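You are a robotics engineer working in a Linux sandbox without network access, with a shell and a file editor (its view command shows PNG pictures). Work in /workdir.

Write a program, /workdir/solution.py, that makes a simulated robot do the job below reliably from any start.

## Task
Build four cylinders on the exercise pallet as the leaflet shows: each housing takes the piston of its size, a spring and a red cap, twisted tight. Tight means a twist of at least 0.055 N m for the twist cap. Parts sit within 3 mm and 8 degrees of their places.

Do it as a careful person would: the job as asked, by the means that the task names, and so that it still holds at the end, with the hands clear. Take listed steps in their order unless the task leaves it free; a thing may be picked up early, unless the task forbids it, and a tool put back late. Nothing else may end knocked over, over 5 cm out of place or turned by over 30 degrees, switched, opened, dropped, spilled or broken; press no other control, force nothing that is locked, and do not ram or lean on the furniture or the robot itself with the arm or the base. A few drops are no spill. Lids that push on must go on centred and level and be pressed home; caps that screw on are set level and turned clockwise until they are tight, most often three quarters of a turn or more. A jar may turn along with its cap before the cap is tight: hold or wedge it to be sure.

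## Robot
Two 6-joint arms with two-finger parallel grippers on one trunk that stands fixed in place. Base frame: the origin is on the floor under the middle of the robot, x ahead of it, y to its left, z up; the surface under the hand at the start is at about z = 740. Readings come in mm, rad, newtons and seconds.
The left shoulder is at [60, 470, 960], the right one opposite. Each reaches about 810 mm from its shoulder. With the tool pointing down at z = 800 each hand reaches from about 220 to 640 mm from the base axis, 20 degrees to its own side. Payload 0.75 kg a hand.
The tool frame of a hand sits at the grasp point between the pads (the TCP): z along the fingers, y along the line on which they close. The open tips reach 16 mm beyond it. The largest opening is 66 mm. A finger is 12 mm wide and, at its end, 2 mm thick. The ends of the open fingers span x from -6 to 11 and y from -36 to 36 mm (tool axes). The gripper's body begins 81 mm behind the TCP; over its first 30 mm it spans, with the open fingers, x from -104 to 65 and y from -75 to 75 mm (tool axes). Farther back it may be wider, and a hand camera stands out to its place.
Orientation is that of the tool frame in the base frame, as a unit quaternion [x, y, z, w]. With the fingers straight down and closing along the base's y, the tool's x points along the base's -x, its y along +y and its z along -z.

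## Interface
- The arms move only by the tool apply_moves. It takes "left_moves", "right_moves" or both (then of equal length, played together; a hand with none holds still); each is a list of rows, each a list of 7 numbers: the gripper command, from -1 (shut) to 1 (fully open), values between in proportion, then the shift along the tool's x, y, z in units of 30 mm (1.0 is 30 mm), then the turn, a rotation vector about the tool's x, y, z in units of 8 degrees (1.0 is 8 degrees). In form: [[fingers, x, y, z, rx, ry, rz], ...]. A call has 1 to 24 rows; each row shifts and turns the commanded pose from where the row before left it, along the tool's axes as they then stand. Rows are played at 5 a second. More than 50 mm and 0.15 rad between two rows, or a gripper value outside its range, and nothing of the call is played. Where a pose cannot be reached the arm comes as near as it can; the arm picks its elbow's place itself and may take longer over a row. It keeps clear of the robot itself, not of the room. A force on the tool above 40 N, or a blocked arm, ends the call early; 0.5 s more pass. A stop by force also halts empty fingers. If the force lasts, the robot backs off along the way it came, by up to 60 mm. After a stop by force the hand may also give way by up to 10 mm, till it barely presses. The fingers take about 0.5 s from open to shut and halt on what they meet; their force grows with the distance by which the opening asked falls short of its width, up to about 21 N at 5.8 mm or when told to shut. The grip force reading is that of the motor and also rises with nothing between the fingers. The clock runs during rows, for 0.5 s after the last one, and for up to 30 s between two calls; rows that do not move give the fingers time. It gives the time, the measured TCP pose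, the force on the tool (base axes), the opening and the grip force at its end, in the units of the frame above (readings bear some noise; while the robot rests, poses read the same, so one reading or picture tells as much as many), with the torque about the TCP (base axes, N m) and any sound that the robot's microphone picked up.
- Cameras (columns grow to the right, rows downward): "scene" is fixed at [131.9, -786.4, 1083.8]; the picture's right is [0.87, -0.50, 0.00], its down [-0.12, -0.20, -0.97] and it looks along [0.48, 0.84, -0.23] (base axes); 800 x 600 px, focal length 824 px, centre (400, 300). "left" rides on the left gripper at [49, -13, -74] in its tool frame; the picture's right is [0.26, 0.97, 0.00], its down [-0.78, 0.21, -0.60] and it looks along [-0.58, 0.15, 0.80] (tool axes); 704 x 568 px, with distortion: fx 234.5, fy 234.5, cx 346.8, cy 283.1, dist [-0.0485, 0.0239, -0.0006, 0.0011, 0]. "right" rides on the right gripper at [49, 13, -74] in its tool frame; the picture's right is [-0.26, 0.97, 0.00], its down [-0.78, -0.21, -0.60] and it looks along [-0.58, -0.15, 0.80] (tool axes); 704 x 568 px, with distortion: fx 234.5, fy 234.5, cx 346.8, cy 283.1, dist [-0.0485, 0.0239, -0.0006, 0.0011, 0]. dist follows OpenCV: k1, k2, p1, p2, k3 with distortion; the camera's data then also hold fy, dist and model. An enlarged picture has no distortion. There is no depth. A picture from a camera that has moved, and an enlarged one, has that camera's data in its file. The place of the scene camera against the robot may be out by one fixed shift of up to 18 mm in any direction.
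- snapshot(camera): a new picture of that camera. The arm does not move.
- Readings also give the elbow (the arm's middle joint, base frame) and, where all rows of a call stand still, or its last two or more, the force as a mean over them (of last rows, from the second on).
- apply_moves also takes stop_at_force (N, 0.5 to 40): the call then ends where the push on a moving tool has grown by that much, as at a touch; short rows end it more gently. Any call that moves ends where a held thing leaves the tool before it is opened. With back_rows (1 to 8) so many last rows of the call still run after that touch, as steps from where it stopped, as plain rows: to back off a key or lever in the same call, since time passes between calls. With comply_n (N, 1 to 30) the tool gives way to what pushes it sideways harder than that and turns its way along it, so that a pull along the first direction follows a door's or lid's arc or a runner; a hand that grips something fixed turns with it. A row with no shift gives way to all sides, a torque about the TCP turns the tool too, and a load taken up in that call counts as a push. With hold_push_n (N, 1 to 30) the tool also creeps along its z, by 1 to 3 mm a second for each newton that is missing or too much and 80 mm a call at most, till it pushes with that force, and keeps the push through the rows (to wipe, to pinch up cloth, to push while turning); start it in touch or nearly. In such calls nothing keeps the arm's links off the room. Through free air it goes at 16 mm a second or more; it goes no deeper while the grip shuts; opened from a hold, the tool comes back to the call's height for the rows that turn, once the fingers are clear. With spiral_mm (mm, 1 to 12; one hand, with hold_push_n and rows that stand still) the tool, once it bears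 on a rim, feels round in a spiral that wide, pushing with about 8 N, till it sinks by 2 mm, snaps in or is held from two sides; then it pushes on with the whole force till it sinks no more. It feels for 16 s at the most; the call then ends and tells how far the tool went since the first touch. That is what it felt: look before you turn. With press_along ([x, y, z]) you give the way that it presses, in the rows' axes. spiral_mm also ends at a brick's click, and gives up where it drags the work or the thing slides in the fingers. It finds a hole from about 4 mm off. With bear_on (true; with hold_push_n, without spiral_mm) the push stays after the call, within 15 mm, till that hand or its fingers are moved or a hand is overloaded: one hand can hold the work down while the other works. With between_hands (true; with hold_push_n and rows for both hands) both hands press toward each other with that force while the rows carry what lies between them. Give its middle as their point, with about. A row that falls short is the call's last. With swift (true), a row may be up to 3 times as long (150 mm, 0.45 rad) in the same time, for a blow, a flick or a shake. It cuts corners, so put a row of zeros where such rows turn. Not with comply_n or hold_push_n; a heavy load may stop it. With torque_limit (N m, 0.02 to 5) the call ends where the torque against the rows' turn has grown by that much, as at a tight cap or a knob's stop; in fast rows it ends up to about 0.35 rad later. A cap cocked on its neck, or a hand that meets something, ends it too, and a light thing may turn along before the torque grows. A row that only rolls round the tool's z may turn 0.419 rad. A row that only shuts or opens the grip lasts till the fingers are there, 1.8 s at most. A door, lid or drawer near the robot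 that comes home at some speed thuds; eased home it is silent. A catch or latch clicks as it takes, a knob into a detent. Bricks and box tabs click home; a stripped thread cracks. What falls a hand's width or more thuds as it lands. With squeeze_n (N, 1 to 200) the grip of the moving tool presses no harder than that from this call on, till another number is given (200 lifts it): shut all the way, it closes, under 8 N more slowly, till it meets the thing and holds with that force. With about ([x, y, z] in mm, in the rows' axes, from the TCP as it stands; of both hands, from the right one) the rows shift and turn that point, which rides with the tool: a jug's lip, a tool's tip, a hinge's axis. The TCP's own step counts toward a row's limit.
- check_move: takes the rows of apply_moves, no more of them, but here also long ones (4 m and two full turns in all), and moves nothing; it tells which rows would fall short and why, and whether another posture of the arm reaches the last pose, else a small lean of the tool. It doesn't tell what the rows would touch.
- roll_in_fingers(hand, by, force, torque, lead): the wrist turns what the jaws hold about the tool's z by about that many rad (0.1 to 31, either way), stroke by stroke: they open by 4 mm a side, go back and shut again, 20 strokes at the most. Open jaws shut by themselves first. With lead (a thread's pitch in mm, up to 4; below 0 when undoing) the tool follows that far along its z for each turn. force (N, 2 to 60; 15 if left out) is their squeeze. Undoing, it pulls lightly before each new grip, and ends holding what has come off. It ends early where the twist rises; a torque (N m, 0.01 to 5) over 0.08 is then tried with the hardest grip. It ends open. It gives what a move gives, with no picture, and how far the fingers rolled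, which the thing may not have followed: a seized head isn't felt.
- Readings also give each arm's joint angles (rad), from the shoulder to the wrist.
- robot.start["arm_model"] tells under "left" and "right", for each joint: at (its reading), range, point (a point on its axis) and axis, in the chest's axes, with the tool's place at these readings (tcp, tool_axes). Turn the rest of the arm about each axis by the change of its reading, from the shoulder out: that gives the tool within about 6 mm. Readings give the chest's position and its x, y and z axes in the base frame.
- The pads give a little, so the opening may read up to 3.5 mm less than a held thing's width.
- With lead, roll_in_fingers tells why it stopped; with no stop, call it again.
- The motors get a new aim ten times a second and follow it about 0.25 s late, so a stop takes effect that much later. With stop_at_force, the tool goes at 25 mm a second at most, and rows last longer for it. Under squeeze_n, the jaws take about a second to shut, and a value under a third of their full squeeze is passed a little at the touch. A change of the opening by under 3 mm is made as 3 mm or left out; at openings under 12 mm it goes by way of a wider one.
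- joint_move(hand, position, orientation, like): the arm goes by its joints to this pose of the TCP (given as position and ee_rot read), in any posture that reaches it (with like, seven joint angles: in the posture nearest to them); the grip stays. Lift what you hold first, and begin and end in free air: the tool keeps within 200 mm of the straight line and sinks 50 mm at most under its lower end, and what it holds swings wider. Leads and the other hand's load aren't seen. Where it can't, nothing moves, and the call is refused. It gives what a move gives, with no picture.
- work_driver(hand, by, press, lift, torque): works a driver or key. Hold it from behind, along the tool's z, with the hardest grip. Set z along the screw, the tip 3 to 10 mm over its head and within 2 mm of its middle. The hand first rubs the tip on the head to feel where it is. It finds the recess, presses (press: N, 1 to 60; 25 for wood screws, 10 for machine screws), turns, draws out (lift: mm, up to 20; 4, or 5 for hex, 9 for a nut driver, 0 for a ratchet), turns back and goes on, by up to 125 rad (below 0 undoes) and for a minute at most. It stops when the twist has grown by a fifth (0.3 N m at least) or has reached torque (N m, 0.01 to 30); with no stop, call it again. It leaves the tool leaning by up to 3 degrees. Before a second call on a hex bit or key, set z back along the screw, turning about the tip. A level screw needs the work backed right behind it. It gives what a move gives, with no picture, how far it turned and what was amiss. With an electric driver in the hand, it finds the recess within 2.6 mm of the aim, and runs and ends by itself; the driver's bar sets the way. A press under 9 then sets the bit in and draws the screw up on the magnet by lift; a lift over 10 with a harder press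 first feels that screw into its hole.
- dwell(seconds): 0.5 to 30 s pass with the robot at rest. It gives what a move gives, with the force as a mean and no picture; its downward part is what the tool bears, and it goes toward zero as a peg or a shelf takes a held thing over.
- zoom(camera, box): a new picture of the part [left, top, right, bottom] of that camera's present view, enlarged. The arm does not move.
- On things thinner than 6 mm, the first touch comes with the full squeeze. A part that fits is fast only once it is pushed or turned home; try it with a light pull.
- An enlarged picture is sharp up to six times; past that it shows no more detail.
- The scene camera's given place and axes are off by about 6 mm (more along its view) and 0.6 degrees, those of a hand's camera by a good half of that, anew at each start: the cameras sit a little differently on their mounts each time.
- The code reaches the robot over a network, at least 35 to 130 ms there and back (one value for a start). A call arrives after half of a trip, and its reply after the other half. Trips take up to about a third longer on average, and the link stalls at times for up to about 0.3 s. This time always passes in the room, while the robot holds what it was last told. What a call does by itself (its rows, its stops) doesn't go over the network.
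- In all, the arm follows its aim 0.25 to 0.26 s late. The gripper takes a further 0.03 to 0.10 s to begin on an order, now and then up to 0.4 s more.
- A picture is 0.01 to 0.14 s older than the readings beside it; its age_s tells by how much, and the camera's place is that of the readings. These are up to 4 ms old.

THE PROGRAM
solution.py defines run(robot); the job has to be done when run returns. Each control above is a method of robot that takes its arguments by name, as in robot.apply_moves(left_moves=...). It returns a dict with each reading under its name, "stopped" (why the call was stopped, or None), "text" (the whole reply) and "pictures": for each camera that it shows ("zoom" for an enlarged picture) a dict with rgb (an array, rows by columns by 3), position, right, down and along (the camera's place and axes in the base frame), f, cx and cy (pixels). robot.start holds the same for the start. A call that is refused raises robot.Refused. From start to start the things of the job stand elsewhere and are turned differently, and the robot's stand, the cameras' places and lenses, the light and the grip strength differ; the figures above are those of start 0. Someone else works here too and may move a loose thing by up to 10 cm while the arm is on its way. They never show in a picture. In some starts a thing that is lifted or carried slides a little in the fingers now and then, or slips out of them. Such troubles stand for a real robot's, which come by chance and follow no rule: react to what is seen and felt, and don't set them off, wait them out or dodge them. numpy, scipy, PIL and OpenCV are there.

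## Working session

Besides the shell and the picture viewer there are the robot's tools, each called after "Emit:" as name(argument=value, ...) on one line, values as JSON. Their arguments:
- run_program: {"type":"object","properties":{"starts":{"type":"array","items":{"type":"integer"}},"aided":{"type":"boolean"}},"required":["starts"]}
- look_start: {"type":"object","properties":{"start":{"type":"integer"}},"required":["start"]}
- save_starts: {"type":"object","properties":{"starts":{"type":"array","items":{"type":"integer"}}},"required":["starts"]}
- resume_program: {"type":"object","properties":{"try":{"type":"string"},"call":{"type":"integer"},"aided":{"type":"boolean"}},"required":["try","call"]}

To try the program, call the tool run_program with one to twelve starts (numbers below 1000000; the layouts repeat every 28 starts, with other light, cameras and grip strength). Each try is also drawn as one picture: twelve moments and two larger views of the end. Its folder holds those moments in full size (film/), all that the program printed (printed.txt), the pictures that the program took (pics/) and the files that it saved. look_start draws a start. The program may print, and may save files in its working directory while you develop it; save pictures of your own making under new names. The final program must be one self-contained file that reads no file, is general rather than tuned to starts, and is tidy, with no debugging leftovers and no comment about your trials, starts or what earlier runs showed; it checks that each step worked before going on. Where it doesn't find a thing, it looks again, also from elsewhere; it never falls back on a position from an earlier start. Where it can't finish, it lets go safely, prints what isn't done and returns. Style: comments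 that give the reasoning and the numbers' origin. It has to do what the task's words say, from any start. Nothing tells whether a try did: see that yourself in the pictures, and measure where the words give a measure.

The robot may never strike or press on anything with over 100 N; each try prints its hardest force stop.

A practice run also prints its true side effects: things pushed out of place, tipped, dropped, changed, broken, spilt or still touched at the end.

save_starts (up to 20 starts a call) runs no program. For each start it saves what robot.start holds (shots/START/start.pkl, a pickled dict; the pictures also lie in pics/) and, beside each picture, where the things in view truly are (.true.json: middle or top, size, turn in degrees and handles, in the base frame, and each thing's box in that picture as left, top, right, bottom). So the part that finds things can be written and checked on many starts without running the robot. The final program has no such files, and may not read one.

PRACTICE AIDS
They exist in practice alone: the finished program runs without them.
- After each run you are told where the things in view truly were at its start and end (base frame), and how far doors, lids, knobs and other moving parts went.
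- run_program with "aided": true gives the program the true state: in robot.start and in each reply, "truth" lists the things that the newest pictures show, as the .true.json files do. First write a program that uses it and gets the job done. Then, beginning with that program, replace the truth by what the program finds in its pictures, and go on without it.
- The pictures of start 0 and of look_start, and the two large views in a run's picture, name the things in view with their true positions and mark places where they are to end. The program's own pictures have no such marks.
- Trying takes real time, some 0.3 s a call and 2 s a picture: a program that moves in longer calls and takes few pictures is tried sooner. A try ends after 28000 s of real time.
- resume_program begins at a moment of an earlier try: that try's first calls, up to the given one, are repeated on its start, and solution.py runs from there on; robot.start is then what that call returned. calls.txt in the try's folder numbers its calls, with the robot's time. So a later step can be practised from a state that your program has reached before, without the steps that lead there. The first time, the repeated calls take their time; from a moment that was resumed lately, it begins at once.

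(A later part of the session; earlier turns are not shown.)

Emit:
run_program(starts=[3,9,5,17,20,6])

```text
start 3: the program ran to its end; ended at 48 s after 32 calls; force stops 0; side effects: none; picture: runs/034_start3/film.png
truly, at the start (base frame, mm): narrow housing middle [456.0, 254.0, 758.0], turned 127.0 degrees; narrow piston middle [639.0, 257.0, 760.0], turned -17.0 degrees; piston spring middle [673.0, -90.0, 748.0], turned 0.0 degrees; wide housing middle [601.0, 170.0, 760.0], turned -77.0 degrees; wide piston middle [438.0, 315.0, 747.0], turned 39.0 degrees; piston spring middle [558.0, -171.0, 756.0], turned -122.0 degrees; wide housing middle [483.0, 424.0, 760.0], turned -31.0 degrees; wide piston middle [587.0, 469.0, 748.0], turned -35.0 degrees; piston spring middle [427.0, -280.0, 748.0], turned -157.0 degrees; wide housing middle [604.0, 324.0, 760.0], turned 118.0 degrees; wide piston middle [566.0, 253.0, 760.0], turned -173.0 degrees; piston spring middle [472.0, -233.0, 756.0], turned -53.0 degrees; twist cap middle [610.0, -126.0, 762.0], turned -90.0 degrees; twist cap middle [610.0, -195.0, 762.0], turned -65.0 degrees; twist cap middle [610.0, -265.0, 762.0], turned -40.0 degrees; twist cap middle [610.0, -335.0, 762.0], turned -15.0 degrees
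truly, at the end (base frame, mm): narrow housing middle [456.0, 254.0, 758.0], turned 127.0 degrees; narrow piston middle [639.0, 257.0, 760.0], turned -17.0 degrees; piston spring middle [673.0, -90.0, 748.0], turned 0.0 degrees; wide housing middle [601.0, 170.0, 760.0], turned -77.0 degrees; wide piston middle [438.0, 315.0, 747.0], turned 39.0 degrees; piston spring middle [558.0, -171.0, 756.0], turned -122.0 degrees; wide housing middle [483.0, 424.0, 760.0], turned -31.0 degrees; wide piston middle [587.0, 469.0, 748.0], turned -35.0 degrees; piston spring middle [427.0, -280.0, 748.0], turned -157.0 degrees; wide housing middle [604.0, 324.0, 760.0], turned 118.0 degrees; wide piston middle [566.0, 253.0, 760.0], turned -173.0 degrees; piston spring middle [472.0, -233.0, 756.0], turned -53.0 degrees; twist cap middle [610.0, -126.0, 762.0], turned -90.0 degrees; twist cap middle [610.0, -195.0, 762.0], turned -65.0 degrees; twist cap middle [610.0, -265.0, 762.0], turned -40.0 degrees; twist cap middle [610.0, -335.0, 762.0], turned -15.0 degrees
[330, -300] [ 0.5 -0.2  2.3  0.   0.9 -0.1] [ 330.1 -315.2  898.2]
[450, -115] [ 0.7  0.5  1.3  0.   1.1 -0. ] [ 452.8 -130.   898.2]
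[640, -115] [ 0.5  0.9  0.6  0.   1.3 -0. ] [ 618.1 -143.6  894.5]
[640, -255] [ 0.3  0.9  0.6  0.   1.5 -0. ] [ 637.  -269.9  898.2]
[450, -255] [ 0.5  0.2  1.8  0.   1.  -0. ] [ 449.3 -270.2  898.2]
[450, -395] [ 0.2  0.1  2.   0.   0.9 -0.1] [ 444.6 -409.2  898.2]
[640, -395] [ 0.1  0.7  0.9  0.   1.3 -0. ] [ 633.7 -408.9  898.2]
[330, 300] [-0.5 -0.2  2.3 -0.   0.9  0. ] [327.1 314.7 899.5]
[450, 185] [-0.6  0.3  1.6 -0.   1.   0. ] [448.1 199.8 899.5]
[640, 185] [-0.4  0.9  0.7 -0.   1.3  0. ] [623.9 205.  898. ]
[640, 325] [-0.2  0.8  0.9 -0.   1.3  0. ] [632.6 338.  899.5]
[450, 325] [-0.3  0.1  1.9 -0.   0.9  0. ] [444.1 338.7 899.5]
[450, 465] [ 0.   0.1  2.  -0.   0.9  0. ] [439.8 476.  899.5]
[640, 465] [ 0.   0.7  1.  -0.   1.3  0. ] [629.8 475.9 899.5]

start 9: the program ran to its end; ended at 48 s after 32 calls; force stops 0; side effects: none; picture: runs/034_start9/film.png
truly, at the start (base frame, mm): narrow housing middle [586.0, 373.0, 760.0], turned 52.0 degrees; narrow piston middle [487.0, 235.0, 760.0], turned 50.0 degrees; piston spring middle [524.0, -180.0, 756.0], turned 20.0 degrees; wide housing middle [484.0, 331.0, 760.0], turned -166.0 degrees; wide piston middle [604.0, 178.0, 760.0], turned -130.0 degrees; piston spring middle [665.0, -371.0, 756.0], turned 16.0 degrees; wide housing middle [671.0, 418.0, 759.0], turned -155.0 degrees; wide piston middle [432.0, 404.0, 747.0], turned -142.0 degrees; piston spring middle [509.0, -257.0, 756.0], turned -159.0 degrees; wide housing middle [585.0, 238.0, 760.0], turned 154.0 degrees; wide piston middle [525.0, 196.0, 760.0], turned -90.0 degrees; piston spring middle [443.0, -240.0, 748.0], turned -64.0 degrees; twist cap middle [626.0, -135.0, 762.0], turned -92.0 degrees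; twist cap middle [623.0, -205.0, 762.0], turned -67.0 degrees; twist cap middle [620.0, -274.0, 762.0], turned -42.0 degrees; twist cap middle [618.0, -344.0, 762.0], turned -17.0 degrees
truly, at the end (base frame, mm): narrow housing middle [586.0, 373.0, 760.0], turned 52.0 degrees; narrow piston middle [487.0, 235.0, 760.0], turned 50.0 degrees; piston spring middle [524.0, -180.0, 756.0], turned 20.0 degrees; wide housing middle [484.0, 331.0, 760.0], turned -166.0 degrees; wide piston middle [604.0, 178.0, 760.0], turned -130.0 degrees; piston spring middle [665.0, -371.0, 756.0], turned 16.0 degrees; wide housing middle [671.0, 418.0, 759.0], turned -155.0 degrees; wide piston middle [432.0, 404.0, 747.0], turned -142.0 degrees; piston spring middle [509.0, -257.0, 756.0], turned -159.0 degrees; wide housing middle [585.0, 238.0, 760.0], turned 154.0 degrees; wide piston middle [525.0, 196.0, 760.0], turned -90.0 degrees; piston spring middle [443.0, -240.0, 748.0], turned -64.0 degrees; twist cap middle [626.0, -135.0, 762.0], turned -92.0 degrees; twist cap middle [623.0, -205.0, 762.0], turned -67.0 degrees; twist cap middle [620.0, -274.0, 762.0], turned -42.0 degrees; twist cap middle [618.0, -344.0, 762.0], turned -17.0 degrees
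[330, -300] [ 0.5 -0.2  2.3  0.   0.9 -0.1] [ 328.9 -315.   898.8]
[450, -115] [ 0.7  0.5  1.4  0.   1.1 -0. ] [ 451.6 -129.9  898.8]
[640, -115] [ 0.5  0.9  0.6  0.   1.2 -0. ] [ 616.8 -143.4  895. ]
[640, -255] [ 0.3  0.9  0.6  0.   1.5 -0. ] [ 635.9 -269.5  898.8]
[450, -255] [ 0.5  0.2  1.8  0.   1.  -0. ] [ 448.1 -269.9  898.8]
[450, -395] [ 0.2  0.1  2.   0.   0.9 -0.1] [ 443.6 -408.6  898.8]
[640, -395] [ 0.1  0.7  1.   0.   1.3 -0. ] [ 632.7 -408.2  898.8]
[330, 300] [-0.5 -0.2  2.2 -0.   0.9  0. ] [330.3 314.1 899.1]
[450, 185] [-0.6  0.4  1.6  0.   1.   0. ] [451.3 199.1 899.1]
[640, 185] [-0.4  0.9  0.6 -0.   1.3  0. ] [627.2 204.8 897.9]
[640, 325] [-0.2  0.8  0.8 -0.   1.3  0. ] [635.9 338.5 899.1]
[450, 325] [-0.3  0.1  1.9 -0.   0.9  0. ] [447.4 338.9 899.1]
[450, 465] [ 0.   0.1  2.  -0.   0.9  0. ] [442.9 477.2 899.1]
[640, 465] [ 0.   0.7  1.  -0.   1.3  0. ] [632.8 477.2 899.1]

start 5: the program ran to its end; ended at 48 s after 32 calls; force stops 0; side effects: none; picture: runs/034_start5/film.png
truly, at the start (base frame, mm): narrow housing middle [472.0, 412.0, 760.0], turned -54.0 degrees; narrow piston middle [663.0, 258.0, 760.0], turned -127.0 degrees; piston spring middle [483.0, -118.0, 756.0], turned -39.0 degrees; wide housing middle [555.0, 312.0, 760.0], turned -9.0 degrees; wide piston middle [506.0, 475.0, 760.0], turned 77.0 degrees; piston spring middle [559.0, -175.0, 756.0], turned 170.0 degrees; wide housing middle [638.0, 211.0, 760.0], turned 100.0 degrees; wide piston middle [508.0, 241.0, 760.0], turned -144.0 degrees; piston spring middle [479.0, -279.0, 756.0], turned 90.0 degrees; wide housing middle [472.0, 323.0, 760.0], turned -27.0 degrees; wide piston middle [548.0, 519.0, 747.0], turned 0.0 degrees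; piston spring middle [519.0, -173.0, 756.0], turned 70.0 degrees; twist cap middle [614.0, -79.0, 762.0], turned -94.0 degrees; twist cap middle [610.0, -148.0, 762.0], turned -69.0 degrees; twist cap middle [605.0, -218.0, 762.0], turned -44.0 degrees; twist cap middle [601.0, -287.0, 762.0], turned -19.0 degrees
truly, at the end (base frame, mm): narrow housing middle [472.0, 412.0, 760.0], turned -54.0 degrees; narrow piston middle [663.0, 258.0, 760.0], turned -127.0 degrees; piston spring middle [483.0, -118.0, 756.0], turned -39.0 degrees; wide housing middle [555.0, 312.0, 760.0], turned -9.0 degrees; wide piston middle [506.0, 475.0, 760.0], turned 77.0 degrees; piston spring middle [559.0, -175.0, 756.0], turned 170.0 degrees; wide housing middle [638.0, 211.0, 760.0], turned 100.0 degrees; wide piston middle [508.0, 241.0, 760.0], turned -144.0 degrees; piston spring middle [479.0, -279.0, 756.0], turned 90.0 degrees; wide housing middle [472.0, 323.0, 760.0], turned -27.0 degrees; wide piston middle [548.0, 519.0, 747.0], turned 0.0 degrees; piston spring middle [519.0, -173.0, 756.0], turned 70.0 degrees; twist cap middle [614.0, -79.0, 762.0], turned -94.0 degrees; twist cap middle [610.0, -148.0, 762.0], turned -69.0 degrees; twist cap middle [605.0, -218.0, 762.0], turned -44.0 degrees; twist cap middle [601.0, -287.0, 762.0], turned -19.0 degrees
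[330, -300] [ 0.5 -0.2  2.3  0.   0.9 -0.1] [ 329.3 -316.8  898.7]
[450, -115] [ 0.7  0.5  1.4  0.   1.1 -0. ] [ 452.3 -131.6  898.7]
[640, -115] [ 0.5  0.9  0.6  0.   1.2 -0. ] [ 617.2 -145.2  894.8]
[640, -255] [ 0.3  0.9  0.6  0.   1.5 -0. ] [ 635.9 -271.3  898.7]
[450, -255] [ 0.5  0.2  1.8  0.   1.  -0. ] [ 448.4 -271.7  898.7]
[450, -395] [ 0.1  0.1  2.   0.   0.9 -0.1] [ 443.3 -410.4  898.7]
[640, -395] [ 0.1  0.7  1.   0.   1.3 -0. ] [ 632.4 -409.9  898.7]
[330, 300] [-0.5 -0.2  2.3 -0.   0.9  0.1] [328.9 318.2 899. ]
[450, 185] [-0.6  0.4  1.6  0.   1.   0. ] [450.1 203.2 899. ]
[640, 185] [-0.4  0.9  0.7 -0.   1.3  0. ] [625.4 208.7 897.5]
[640, 325] [-0.2  0.8  0.9 -0.   1.3  0. ] [633.3 341.9 899. ]
[450, 325] [-0.3  0.1  1.9 -0.   0.9  0. ] [445.2 342.6 899. ]
[450, 465] [ 0.   0.1  2.  -0.   0.9  0.1] [439.6 479.9 899. ]
[640, 465] [ 0.   0.7  1.  -0.   1.3  0. ] [629.5 479.9 899. ]

start 17: the program ran to its end; ended at 47 s after 32 calls; force stops 0; side effects: none; picture: runs/034_start17/film.png
truly, at the start (base frame, mm): narrow housing middle [634.0, 345.0, 760.0], turned -45.0 degrees; narrow piston middle [482.0, 318.0, 760.0], turned -82.0 degrees; piston spring middle [481.0, -115.0, 756.0], turned 17.0 degrees; wide housing middle [664.0, 236.0, 760.0], turned -171.0 degrees; wide piston middle [525.0, 482.0, 760.0], turned -93.0 degrees; piston spring middle [680.0, -275.0, 747.0], turned -90.0 degrees; wide housing middle [637.0, 436.0, 760.0], turned -42.0 degrees; wide piston middle [593.0, 280.0, 760.0], turned -134.0 degrees; piston spring middle [497.0, -209.0, 756.0], turned 129.0 degrees; wide housing middle [453.0, 386.0, 758.0], turned 128.0 degrees; wide piston middle [475.0, 466.0, 760.0], turned 62.0 degrees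; piston spring middle [445.0, -297.0, 747.0], turned 91.0 degrees; twist cap middle [610.0, -76.0, 762.0], turned -90.0 degrees; twist cap middle [610.0, -145.0, 762.0], turned -65.0 degrees; twist cap middle [610.0, -215.0, 762.0], turned -40.0 degrees; twist cap middle [610.0, -285.0, 762.0], turned -15.0 degrees
truly, at the end (base frame, mm): narrow housing middle [634.0, 345.0, 760.0], turned -45.0 degrees; narrow piston middle [482.0, 318.0, 760.0], turned -82.0 degrees; piston spring middle [481.0, -115.0, 756.0], turned 17.0 degrees; wide housing middle [664.0, 236.0, 760.0], turned -171.0 degrees; wide piston middle [525.0, 482.0, 760.0], turned -93.0 degrees; piston spring middle [680.0, -275.0, 747.0], turned -90.0 degrees; wide housing middle [637.0, 436.0, 760.0], turned -42.0 degrees; wide piston middle [593.0, 280.0, 760.0], turned -134.0 degrees; piston spring middle [497.0, -209.0, 756.0], turned 129.0 degrees; piston spring middle [445.0, -297.0, 747.0], turned 91.0 degrees; twist cap middle [610.0, -76.0, 762.0], turned -90.0 degrees; twist cap middle [610.0, -145.0, 762.0], turned -65.0 degrees; twist cap middle [610.0, -215.0, 762.0], turned -40.0 degrees; twist cap middle [610.0, -285.0, 762.0], turned -15.0 degrees; hose plug middle [498.0, -372.0, 746.0], turned -90.0 degrees; hose plug middle [498.0, -408.0, 746.0], turned 90.0 degrees
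[330, -300] [ 0.5 -0.2  2.3  0.   0.8 -0.1] [ 328.8 -316.4  897.3]
[450, -115] [ 0.7  0.5  1.4  0.   1.1 -0. ] [ 451.7 -131.4  897.3]
[640, -115] [ 0.5  0.9  0.6  0.   1.2 -0. ] [ 616.9 -144.7  893.3]
[640, -255] [ 0.3  0.9  0.6  0.   1.4 -0. ] [ 635.5 -270.8  897.3]
[450, -255] [ 0.5  0.2  1.8  0.   1.  -0. ] [ 447.9 -271.3  897.3]
[450, -395] [ 0.2  0.1  2.   0.   0.9 -0.1] [ 442.9 -409.9  897.3]
[640, -395] [ 0.1  0.7  1.   0.   1.3 -0. ] [ 632.  -409.4  897.3]
[330, 300] [-0.5 -0.2  2.3 -0.   0.9  0.1] [329.7 318.2 898.9]
[450, 185] [-0.6  0.4  1.6 -0.   1.   0. ] [451.  203.2 898.9]
[640, 185] [-0.4  0.9  0.6 -0.   1.3  0. ] [626.2 208.8 897.4]
[640, 325] [-0.2  0.8  0.8 -0.   1.3  0. ] [634.1 342.2 898.9]
[450, 325] [-0.3  0.1  1.9 -0.   0.9  0.1] [446.  342.8 898.9]
[450, 465] [ 0.   0.1  2.  -0.   0.9  0.1] [440.3 480.4 898.9]
[640, 465] [ 0.   0.7  1.  -0.   1.3  0. ] [630.2 480.3 898.9]

start 20: the program ran to its end; ended at 46 s after 32 calls; force stops 0; side effects: none; picture: runs/034_start20/film.png
truly, at the start (base frame, mm): narrow housing middle [476.0, 233.0, 760.0], turned -29.0 degrees; narrow piston middle [538.0, 219.0, 760.0], turned -113.0 degrees; piston spring middle [493.0, -356.0, 756.0], turned 85.0 degrees; wide housing middle [629.0, 331.0, 760.0], turned -106.0 degrees; wide piston middle [602.0, 205.0, 760.0], turned 97.0 degrees; piston spring middle [559.0, -238.0, 756.0], turned 76.0 degrees; wide housing middle [519.0, 300.0, 760.0], turned 64.0 degrees; wide piston middle [509.0, 352.0, 760.0], turned 26.0 degrees; piston spring middle [518.0, -238.0, 756.0], turned 115.0 degrees; wide housing middle [601.0, 401.0, 760.0], turned -36.0 degrees; wide piston middle [475.0, 473.0, 747.0], turned 169.0 degrees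; piston spring middle [409.0, -239.0, 748.0], turned -122.0 degrees; twist cap middle [623.0, -131.0, 762.0], turned -94.0 degrees; twist cap middle [618.0, -200.0, 762.0], turned -69.0 degrees; twist cap middle [614.0, -270.0, 762.0], turned -44.0 degrees; twist cap middle [609.0, -339.0, 762.0], turned -19.0 degrees
truly, at the end (base frame, mm): narrow housing middle [476.0, 233.0, 760.0], turned -29.0 degrees; narrow piston middle [538.0, 219.0, 760.0], turned -113.0 degrees; piston spring middle [493.0, -356.0, 756.0], turned 85.0 degrees; wide housing middle [629.0, 331.0, 760.0], turned -106.0 degrees; wide piston middle [602.0, 205.0, 760.0], turned 97.0 degrees; piston spring middle [559.0, -238.0, 756.0], turned 76.0 degrees; wide housing middle [519.0, 300.0, 760.0], turned 64.0 degrees; wide piston middle [509.0, 352.0, 760.0], turned 26.0 degrees; piston spring middle [518.0, -238.0, 756.0], turned 115.0 degrees; wide housing middle [601.0, 401.0, 760.0], turned -36.0 degrees; wide piston middle [475.0, 473.0, 747.0], turned 169.0 degrees; piston spring middle [409.0, -239.0, 748.0], turned -122.0 degrees; twist cap middle [623.0, -131.0, 762.0], turned -94.0 degrees; twist cap middle [618.0, -200.0, 762.0], turned -69.0 degrees; twist cap middle [614.0, -270.0, 762.0], turned -44.0 degrees; twist cap middle [609.0, -339.0, 762.0], turned -19.0 degrees
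[330, -300] [ 0.5 -0.1  2.2  0.   0.9 -0.1] [ 330.3 -316.3  898.2]
[450, -115] [ 0.7  0.5  1.3  0.   1.1 -0. ] [ 453.1 -131.   898.2]
[640, -115] [ 0.5  0.9  0.6  0.   1.3 -0. ] [ 618.2 -144.7  894.5]
[640, -255] [ 0.3  0.9  0.6  0.   1.5 -0. ] [ 636.9 -271.   898.2]
[450, -255] [ 0.5  0.2  1.8  0.   1.  -0. ] [ 449.3 -271.3  898.2]
[450, -395] [ 0.1  0.1  2.   0.   0.9 -0.1] [ 444.3 -410.3  898.2]
[640, -395] [ 0.1  0.7  1.   0.   1.3 -0. ] [ 633.4 -409.9  898.2]
[330, 300] [-0.5 -0.2  2.3 -0.   0.9  0. ] [327.2 316.1 898.1]
[450, 185] [-0.6  0.3  1.6 -0.   1.   0. ] [448.3 201.2 898.1]
[640, 185] [-0.4  0.9  0.7 -0.   1.3  0. ] [624.  206.4 896.5]
[640, 325] [-0.2  0.8  0.9 -0.   1.3  0. ] [632.3 339.4 898.1]
[450, 325] [-0.3  0.1  1.9 -0.   0.9  0. ] [443.9 340.2 898.1]
[450, 465] [ 0.   0.1  2.  -0.   0.9  0. ] [439.2 477.2 898.1]
[640, 465] [ 0.   0.7  1.  -0.   1.3  0. ] [629.1 477.2 898.1]

start 6: the program ran to its end; ended at 46 s after 32 calls; force stops 0; side effects: none; picture: runs/034_start6/film.png
truly, at the start (base frame, mm): narrow housing middle [534.0, 274.0, 760.0], turned 76.0 degrees; narrow piston middle [458.0, 213.0, 746.0], turned -53.0 degrees; piston spring middle [666.0, -68.0, 747.0], turned -6.0 degrees; wide housing middle [549.0, 426.0, 760.0], turned 33.0 degrees; wide piston middle [456.0, 439.0, 755.0], turned -18.0 degrees; piston spring middle [663.0, -251.0, 756.0], turned 169.0 degrees; wide housing middle [632.0, 377.0, 760.0], turned 165.0 degrees; wide piston middle [597.0, 237.0, 760.0], turned 100.0 degrees; piston spring middle [442.0, -214.0, 747.0], turned 92.0 degrees; wide housing middle [640.0, 307.0, 760.0], turned -4.0 degrees; wide piston middle [483.0, 398.0, 760.0], turned 158.0 degrees; piston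 spring middle [448.0, -287.0, 747.0], turned 92.0 degrees; twist cap middle [610.0, -126.0, 762.0], turned -90.0 degrees; twist cap middle [610.0, -195.0, 762.0], turned -65.0 degrees; twist cap middle [610.0, -265.0, 762.0], turned -40.0 degrees; twist cap middle [610.0, -334.0, 762.0], turned -15.0 degrees
truly, at the end (base frame, mm): narrow housing middle [534.0, 274.0, 760.0], turned 76.0 degrees; piston spring middle [666.0, -68.0, 747.0], turned -6.0 degrees; wide housing middle [549.0, 426.0, 760.0], turned 33.0 degrees; wide piston middle [456.0, 439.0, 755.0], turned -18.0 degrees; piston spring middle [663.0, -251.0, 756.0], turned 169.0 degrees; wide housing middle [632.0, 377.0, 760.0], turned 165.0 degrees; wide piston middle [597.0, 237.0, 760.0], turned 100.0 degrees; piston spring middle [442.0, -214.0, 747.0], turned 92.0 degrees; wide housing middle [640.0, 307.0, 760.0], turned -4.0 degrees; wide piston middle [483.0, 398.0, 760.0], turned 158.0 degrees; piston spring middle [448.0, -287.0, 747.0], turned 92.0 degrees; twist cap middle [610.0, -126.0, 762.0], turned -90.0 degrees; twist cap middle [610.0, -195.0, 762.0], turned -65.0 degrees; twist cap middle [610.0, -265.0, 762.0], turned -40.0 degrees; twist cap middle [610.0, -334.0, 762.0], turned -15.0 degrees; hose plug middle [498.0, -422.0, 746.0], turned -90.0 degrees
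[330, -300] [ 0.5 -0.2  2.3  0.   0.8 -0.1] [ 329.1 -315.2  897.6]
[450, -115] [ 0.7  0.5  1.4  0.   1.1 -0. ] [ 451.8 -130.2  897.6]
[640, -115] [ 0.5  0.9  0.6  0.   1.2 -0. ] [ 617.1 -143.5  893.8]
[640, -255] [ 0.3  0.9  0.6  0.   1.5 -0. ] [ 635.9 -269.7  897.6]
[450, -255] [ 0.5  0.2  1.8  0.   1.  -0. ] [ 448.2 -270.2  897.6]
[450, -395] [ 0.2  0.1  2.   0.   0.9 -0. ] [ 443.6 -408.9  897.6]
[640, -395] [ 0.1  0.7  1.   0.   1.3 -0. ] [ 632.7 -408.4  897.6]
[330, 300] [-0.5 -0.2  2.3 -0.   0.9  0. ] [329.1 313.8 898.7]
[450, 185] [-0.6  0.4  1.6 -0.   1.   0. ] [450.  198.8 898.7]
[640, 185] [-0.4  0.9  0.6 -0.   1.3  0. ] [626.  204.3 897.4]
[640, 325] [-0.2  0.8  0.8 -0.   1.3  0. ] [634.8 337.8 898.7]
[450, 325] [-0.3  0.1  1.9 -0.   0.9  0. ] [446.3 338.3 898.7]
[450, 465] [ 0.   0.1  2.  -0.   0.9  0.1] [442.  476.3 898.7]
[640, 465] [ 0.   0.7  1.  -0.   1.3  0. ] [632.  476.2 898.7]
```

```bash
cd /workdir && ls -la && wc -l src/*.py exp.py && cat src/a_base.py
```

```text
total 188
drwxr-xr-x 10 agent agent  4096 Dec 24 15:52 .
drwxr-xr-x 22 root  root   4096 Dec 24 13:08 ..
drwxr-xr-x  2 agent agent  4096 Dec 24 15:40 __pycache__
-rw-r--r--  1 agent agent   992 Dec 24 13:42 cal.py
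-rw-r--r--  1 agent agent  5254 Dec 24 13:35 dev.py
-rw-r--r--  1 agent agent 11157 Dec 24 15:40 exp.py
-rw-r--r--  1 agent agent  1388 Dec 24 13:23 kin_t.py
-rw-r--r--  1 agent agent   637 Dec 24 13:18 lst.py
-rw-r--r--  1 agent agent   652 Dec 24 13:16 montage.py
-rw-r--r--  1 agent agent   834 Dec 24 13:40 off.pkl
drwxr-xr-x  3 agent agent  4096 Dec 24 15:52 old
drwxr-xr-x  2 agent agent  4096 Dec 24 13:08 pics
drwxr-xr-x 44 agent agent  4096 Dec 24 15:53 runs
drwxr-xr-x 30 agent agent  4096 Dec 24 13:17 shots
-rw-r--r--  1 agent agent   938 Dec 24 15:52 solution.py
drwxr-xr-x  3 agent agent  4096 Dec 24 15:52 src
drwxr-xr-x  3 agent agent  4096 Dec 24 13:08 start0
-rw-r--r--  1 agent agent  1347 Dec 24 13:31 t1.py
-rw-r--r--  1 agent agent  1858 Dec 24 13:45 t10.py
-rw-r--r--  1 agent agent  1750 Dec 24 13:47 t11.py
-rw-r--r--  1 agent agent  1723 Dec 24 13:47 t12.py
-rw-r--r--  1 agent agent  1143 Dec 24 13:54 t13.py
-rw-r--r--  1 agent agent   481 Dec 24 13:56 t14.py
-rw-r--r--  1 agent agent  1706 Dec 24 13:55 t15.py
-rw-r--r--  1 agent agent  1329 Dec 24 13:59 t16.py
-rw-r--r--  1 agent agent   854 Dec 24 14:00 t17.py
-rw-r--r--  1 agent agent   848 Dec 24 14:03 t18.py
-rw-r--r--  1 agent agent   594 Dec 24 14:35 t19.py
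-rw-r--r--  1 agent agent  2326 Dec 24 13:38 t2.py
-rw-r--r--  1 agent agent   807 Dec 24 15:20 t20.py
-rw-r--r--  1 agent agent   536 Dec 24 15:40 t21.py
-rw-r--r--  1 agent agent   275 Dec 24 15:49 t22.py
-rw-r--r--  1 agent agent   891 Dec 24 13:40 t3.py
-rw-r--r--  1 agent agent   374 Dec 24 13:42 t4.py
-rw-r--r--  1 agent agent  1092 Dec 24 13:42 t5.py
-rw-r--r--  1 agent agent   790 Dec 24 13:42 t6.py
-rw-r--r--  1 agent agent  1184 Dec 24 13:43 t7.py
-rw-r--r--  1 agent agent   965 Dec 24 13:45 t8.py
-rw-r--r--  1 agent agent   837 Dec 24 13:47 t9.py
drwxr-xr-x  2 agent agent  4096 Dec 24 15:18 v
-rw-r--r--  1 agent agent  4513 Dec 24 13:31 vis.py
-rw-r--r--  1 agent agent  1395 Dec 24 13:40 vt.py
   96 src/a_base.py
  275 src/b_vision.py
   57 src/c_parts.py
  202 src/d_arm.py
   55 src/e_room.py
  189 exp.py
  874 total
import itertools

import cv2
import numpy as np
from numpy.lib.stride_tricks import sliding_window_view
from scipy.optimize import least_squares
from scipy.spatial import ConvexHull
from scipy.spatial.transform import Rotation

# ---------------------------------------------------------------- geometry

UP = np.array([0.0, 0.0, 1.0])
DEG = np.pi / 180
norm = np.linalg.norm


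def unit(v):
    v = np.asarray(v, float)
    return v / np.maximum(norm(v, axis=-1, keepdims=True), 1e-12)


def rot(v):
    """The rotation matrix of a rotation vector."""
    return cv2.Rodrigues(np.asarray(v, float))[0]


def rotvec(R):
    return Rotation.from_matrix(R).as_rotvec()


def angle(a, b):
    return np.arccos(np.clip(unit(a) @ unit(b), -1, 1))


def swing(a, b):
    """The least rotation that takes direction a to direction b."""
    return rot(unit(np.cross(a, b)) * angle(a, b))


def pose(R=np.eye(3), p=(0, 0, 0)):
    T = np.eye(4)
    T[:3, :3], T[:3, 3] = R, p
    return T


def inv(T):
    return pose(T[:3, :3].T, -T[:3, :3].T @ T[:3, 3])


def apply(T, P):
    return np.asarray(P, float) @ T[:3, :3].T + T[:3, 3]


def shifted(T, d):
    return pose(T[:3, :3], T[:3, 3] + d)


def turned(T, R, about):
    return pose(R @ T[:3, :3], about + R @ (T[:3, 3] - about))


def level(az):
    return np.array([np.cos(az), np.sin(az), 0.0])


def between(A, B, t):
    """The pose a share t of the way from A to B."""
    return pose(A[:3, :3] @ rot(t * rotvec(A[:3, :3].T @ B[:3, :3])), A[:3, 3] + t * (B[:3, 3] - A[:3, 3]))


def apart(A, B):
    """The distance and the angle between two poses."""
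    return norm(A[:3, 3] - B[:3, 3]), norm(rotvec(A[:3, :3].T @ B[:3, :3]))


# DEV-BEGIN
np.set_printoptions(precision=1, suppress=True, linewidth=200)
SHOWN = [0]
QUIET = [False]


def note(*a):
    if not QUIET[0]:
        print(*[("%.2f" % x if isinstance(x, (float, np.floating)) else x) for x in a], flush=True)


def show(v, items, name):
    if QUIET[0]:
        return
    im = v.rgb[:, :, ::-1].copy()
    for S, T in items:
        for u in v.outline(S, T)[1][::2]:
            cv2.circle(im, tuple(np.round(u * 16).astype(int)), 14, (255, 0, 255), -1, cv2.LINE_AA, 4)
    SHOWN[0] += 1
    cv2.imwrite(f"x{SHOWN[0]:03d}_{name.replace(' ', '_')}.jpg", im, [cv2.IMWRITE_JPEG_QUALITY, 80])
# DEV-END
```

```bash
cd /workdir && cat src/b_vision.py
```

```text
from a_base import *  # DEV
# ---------------------------------------------------------------- shapes
# A shape tells which of its edges a camera sees: points, tangents, and for
# each the direction in which the picture gets brighter (zero if unknown).


def ring(r, z, bright=0, centre=(0, 0), step=1.5):
    n = max(12, int(2 * np.pi * r / step))
    a = np.arange(n) * 2 * np.pi / n
    out = np.c_[np.cos(a), np.sin(a), np.zeros(n)]
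    return np.c_[r * out + [*centre, z], np.cross(UP, out), bright * out]


def stroke(a, b, bright=(0, 0, 0), step=1.5):
    a, b = np.asarray(a, float), np.asarray(b, float)
    n = max(2, int(norm(b - a) / step))
    t = (np.arange(n)[:, None] + 0.5) / n
    return np.c_[a + t * (b - a), np.tile([*unit(b - a), *bright], (n, 1))]


class Turned:
    """A part of revolution, z up from its foot. Blocks are (r0, r1, z0, z1),
    rims (r, z, +1 if brighter outside), walls (r, z0, z1)."""
    freedom = 5

    def __init__(self, blocks, rims, walls, step):
        self.walls, self.step = walls, step
        self.rims = np.concatenate([ring(*r, step=step) for r in rims])
        self.radius = max(b[1] for b in blocks)
        self.height = max(b[3] for b in blocks)
        solid = np.zeros((300, 240), np.uint8)  # 0.1 mm cells, z from -2
        for r0, r1, z0, z1 in blocks:
            solid[round(z0 * 10) + 20:round(z1 * 10) + 21, round(r0 * 10):round(r1 * 10) + 1] = 1
        self.solid = cv2.erode(solid, np.ones((5, 5), np.uint8))

    def hides(self, P, eye):
        d = unit(eye - P)
        mid = (([0, 0, self.height / 2] - P) * d).sum(1)
        reach = np.hypot(self.radius, self.height / 2)
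        t = np.maximum(mid[:, None] + np.arange(-reach, reach, 0.7), 0.5)
        X = P[:, None] + d[:, None] * t[..., None]
        i = np.clip(X[..., 2] * 10 + 20.5, 0, 299).astype(int)
        j = np.minimum(np.hypot(X[..., 0], X[..., 1]) * 10 + 0.5, 239).astype(int)
        return self.solid[i, j].any(1)

    def edges(self, eye):
        E = [self.rims]
        for (r, z0, z1), s in itertools.product(self.walls, (1, -1)):
            a = np.arctan2(eye[1], eye[0]) + s * np.arccos(min(1, r / np.hypot(*eye[:2])))
            E.append(stroke(r * level(a) + z0 * UP, r * level(a) + z1 * UP, step=self.step))
        E = np.concatenate(E)
        return E[~self.hides(E[:, :3], eye)]


class Convex:
    """A convex solid, darker than what lies behind it."""

    def __init__(self, corners):
        self.corners = np.array(corners, float)
        self.faces = ConvexHull(self.corners).equations

    def hides(self, P, eye, margin=0.6):
        a = P @ self.faces[:, :3].T + self.faces[:, 3] - margin
        b = self.faces[:, :3] @ eye + self.faces[:, 3] - margin
        t = a / np.where(a == b, 1e-9, a - b)
        enter = np.where(a > 0, t, 0).max(1)
        leave = np.where(b > 0, t, 1).min(1)
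        return (enter < leave) & ~((a > 0) & (b > 0)).any(1)


def finger_corners(side, width, length):
    """The hand's frame has the tool's axes and its origin midway between the
    fingertips. A fingertip is 10 x 1.5 mm; the slopes of its four faces were
    measured in the hand cameras' pictures."""
    return [[x, side * (width / 2 + y), -d] for d in (0, length)
            for x in (-5.05 - 0.343 * d, 5.05 + 0.193 * d)
            for y in (0.14 + 0.093 * d, 1.68 + 0.463 * d)]


class Fingers:
    freedom = 3

    def __init__(self, width):
        self.width = width
        self.solids = []
        for s in (1, -1):
            self.solids.append(Convex(finger_corners(s, width, 60)))
            self.solids.append(Convex([[x, s * (width / 2 + y), z] for x, z in
                                       ((-22, -46), (14, -46), (-32, -62), (25, -58), (-32, -100), (25, -100))
                                       for y in (7, 28)]))

    def hides(self, P, eye):
        return np.any([c.hides(P, eye) for c in self.solids], 0)

    def edges(self, eye):
        E = []
        for s in (1, -1):
            C = np.array(finger_corners(s, self.width, 25))
            ray = C - eye
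            side = np.cross(ray.mean(0), [0, 1, 0])
            flat = np.c_[ray[:, 1], ray @ unit(side)] / (ray @ unit(ray.mean(0)))[:, None]
            hull = ConvexHull(flat).vertices
            for i, j in zip(hull, np.roll(hull, 1)):
                if min(i, j) < 4:  # corners 4 to 7 are only where the model ends
                    out = unit(np.cross(ray[i], ray[j]))
                    E.append(stroke(C[i], C[j], out * np.sign(out @ (C[i] - C.mean(0))), 0.8))
        return np.concatenate(E)


class Coil:
    """The spring: black wire, so both of its outlines are dark inside."""
    freedom = 6

    def __init__(self, mean_radius=6.5, wire=0.5, height=17.0, turns=5.5, dead=0.5, lead=1.0, sense=1):
        self.radius, self.height, self.wire = mean_radius + wire, height, wire
        u = np.linspace(0, turns, int(turns * 30))
        z = np.interp(u, [0, dead, turns - dead, turns], [wire, wire + lead * dead, height - wire - lead * dead, height - wire])
        a = sense * 2 * np.pi * u
        self.line = np.c_[mean_radius * np.cos(a), mean_radius * np.sin(a), z]
        self.along = unit(np.gradient(self.line, axis=0))

    def hides(self, P, eye):
        return np.zeros(len(P), bool)

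    def edges(self, eye):
        out = unit(np.cross(self.along, self.line - eye))
        return np.concatenate([np.c_[self.line + s * self.wire * out, self.along, s * out] for s in (1, -1)])


# ---------------------------------------------------------------- pictures


class View:
    """A picture, with its camera's pose (right, down, along as x, y, z)."""

    def __init__(self, picture, camera):
        self.rgb, self.camera = picture["rgb"], camera
        self.f = picture["f"]
        self.centre = np.array([picture["cx"], picture["cy"]]) - 0.5
        if np.any(picture.get("dist", 0)):
            K = np.array([[self.f, 0, self.centre[0]], [0, picture["fy"], self.centre[1]], [0, 0, 1]])
            flat = K.copy()
            flat[1, 1] = self.f
            self.rgb = cv2.undistort(self.rgb, K, np.array(picture["dist"]), None, flat)
        # The square root evens out the grain between dark and bright parts.
        self.root = np.sqrt(self.rgb.astype(np.float32) + 8)
        self.smooth = cv2.GaussianBlur(self.root, (0, 0), 0.8)
        self.covers = []  # (shape, pose) of things that may stand in the way
        self.maps = {}

    @property
    def eye(self):
        return self.camera[:3, 3]

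    def pixel(self, P):
        d = (P - self.eye) @ self.camera[:3, :3]
        return self.centre + self.f * d[..., :2] / np.maximum(d[..., 2:], 1.0)

    def ray(self, uv):
        xy = (np.asarray(uv, float) - self.centre) / self.f
        return np.concatenate([xy, np.ones_like(xy[..., :1])], -1) @ self.camera[:3, :3].T

    def depth(self, p):
        return (p - self.eye) @ self.camera[:3, 2]

    def sample(self, image, uv):
        uv = uv.astype(np.float32)
        return cv2.remap(image, uv[..., 0], uv[..., 1], cv2.INTER_LINEAR, borderMode=cv2.BORDER_REPLICATE)

    def shows(self, P):
        uv = self.pixel(P)
        seen = (uv > 3).all(1) & (uv < np.array(self.rgb.shape[1::-1]) - 4).all(1) & (self.depth(P) > 15)
        for shape, T in self.covers:
            if seen.any():
                back = inv(T)
                seen[seen] = ~shape.hides(apply(back, P[seen]), apply(back, self.eye))
        return seen

    def outline(self, shape, T, every=1):
        """The visible edges: points, pixels, normals and signs of contrast."""
        E = shape.edges(apply(inv(T), self.eye))[::every]
        P = apply(T, E[:, :3])
        seen = self.shows(P)
        E, P = E[seen], P[seen]
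        uv = self.pixel(P)
        t = unit(self.pixel(P + 0.05 * E[:, 3:6] @ T[:3, :3].T) - uv)
        n = np.c_[-t[:, 1], t[:, 0]]
        sign = np.sign(((self.pixel(P + 0.05 * E[:, 6:] @ T[:3, :3].T) - uv) * n).sum(1))
        return P, uv, n, sign

    def edge_maps(self, scale, pad):
        """How well an edge fits at each pixel of the shrunk picture: 16
        directions of rising brightness, then 8 of any change of colour."""
        if (scale, pad) not in self.maps:
            im = cv2.resize(self.root, None, fx=scale, fy=scale, interpolation=cv2.INTER_AREA)
            im = cv2.GaussianBlur(im, (0, 0), 0.6)
            gx, gy = (cv2.Sobel(im, cv2.CV_32F, *k, scale=0.125) for k in ((1, 0), (0, 1)))
            whole = (gx ** 2 + gy ** 2).mean(2) + 1e-6
            maps = []
            for k in range(24):
                g = gx * np.cos(k * np.pi / 8) + gy * np.sin(k * np.pi / 8)
                g = np.maximum(g.mean(2), 0) ** 2 if k < 16 else (g ** 2).mean(2)
                m = (255 * g / (g + 0.04) * (g / whole) ** 3).astype(np.uint8)
                m = cv2.blur(cv2.dilate(m, np.ones((2, 2), np.uint8), anchor=(0, 0)), (2, 2))
                maps.append(np.pad(m, pad))
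            self.maps[scale, pad] = np.array(maps)
        return self.maps[scale, pad]

    def search(self, shape, guesses, reach, grain, keep=6):
        """Slide each guessed pose over the picture by up to reach mm, in steps
        of about grain mm; the best (score, pose) pairs."""
        per_mm = self.f / max(self.depth(guesses[0][:3, 3]), 30)
        scale = min(1.0, round(1 / (grain * per_mm), 2))
        r = int(reach * per_mm * scale) + 1
        windows = sliding_window_view(self.edge_maps(scale, r + 1), (2 * r + 1,) * 2, (1, 2))
        found = []
        for T in guesses:
            P, uv, n, sign = self.outline(shape, T, 2)
            if len(P) < 15:
                continue
            way = np.round(np.arctan2(n[:, 1], n[:, 0]) / (np.pi / 8)).astype(int)
            way = np.where(sign == 0, 16 + way % 8, (way + 8 * (sign < 0)) % 16)
            u, v = np.round((uv + 0.5) * scale + 0.5).astype(int).T
            score = windows[way, v, u].sum(0, dtype=np.uint32)
            dv, du = np.unravel_index(score.argmax(), score.shape)
            mid = P.mean(0)
            now, then = self.ray(self.pixel(mid)), self.ray(self.pixel(mid) + np.array([du - r, dv - r]) / scale)
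            found.append((score.max() / 255 / (len(P) + 10), shifted(T, (then - now) * self.depth(mid))))
        return sorted(found, key=lambda f: -f[0])[:keep]

    def refine(self, shape, T, spans=(8, 5, 3, 2), freedom=None):
        """Pull the shape's edges onto the picture's, looking ever fewer pixels
        to each side. Gives the share of its edges that were found, and the pose."""
        free = freedom or shape.freedom
        score = 0.0
        for span in spans:
            P, uv, n, sign = self.outline(shape, T)
            if len(P) < 15:
                return 0.0, T
            o = np.arange(-1.5 * span - 1, 1.5 * span + 1.1, 0.5)
            line = uv[:, None] + n[:, None] * o[:, None]
            along = np.c_[n[:, 1], -n[:, 0]][:, None]
            profile = sum(self.sample(self.smooth, line + k * along) for k in (-1.5, 0, 1.5)) / 3
            step = profile[:, 2:] - profile[:, :-2]
            g = np.where(sign[:, None] == 0, np.sqrt((step ** 2).mean(2)), sign[:, None] * step.mean(2))
            before, here, after = g[:, :-2], g[:, 1:-1], g[:, 2:]
            peak = np.maximum(here - 0.04, 0) ** 2 * (here > before) * (here >= after)
            strength = peak / (peak + 0.1 ** 2)
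            place = o[2:-2] + np.clip(0.25 * (before - after) / np.minimum(before - 2 * here + after, -1e-6), -0.25, 0.25)
            J = np.stack([((self.pixel(P + 0.01 * d) - uv) * n).sum(1) * 100 for d in np.eye(3)], 1)
            mid = P.mean(0)
            J = np.c_[J, np.cross(P - mid, J) @ T[:3, :3]][:, :free]
            if free == 5:  # a part of revolution must tip about a point of its axis
                mid = T[:3, 3] + T[:3, 2] * ((mid - T[:3, 3]) @ T[:3, 2])
                J[:, 3:] = (np.cross(P - mid, J[:, :3]) @ T[:3, :3])[:, :2]
            x, rows = np.zeros(free), np.arange(len(P))
            for _ in range(6):
                miss = place - (J @ x)[:, None]
                weight = strength * np.exp(-0.5 * (miss / (0.55 * span)) ** 2)
                best = weight.argmax(1)
                w, miss = weight[rows, best], miss[rows, best]
                x += np.linalg.solve((J.T * w) @ J + np.diag([0.05] * 3 + [10.0] * 3)[:free, :free], (J.T * w) @ miss)
            T = shifted(turned(T, rot(T[:3, :3] @ np.r_[x[3:], np.zeros(6 - free)]), mid), x[:3])
            score = w.sum() / (len(w) + 10)
            self.last = P, uv, n, miss, w  # DEV
        return score, T

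    def find(self, shape, guesses, reach, grain, keep=6, freedom=None):
        rough = [self.refine(shape, T, (10, 7, 4), freedom) for _, T in self.search(shape, guesses, reach, grain, keep)]
        fine = [self.refine(shape, T, (4, 3, 2), freedom) for _, T in sorted(rough, key=lambda f: -f[0])[:3]]
        return max(fine, key=lambda f: f[0], default=(0.0, guesses[0]))

    def at_depths(self, guesses, mid, steps):
        """The guesses moved along the line of sight by these many mm."""
        return [shifted(T, d * unit(apply(T, mid) - self.eye)) for T in guesses for d in steps]
```

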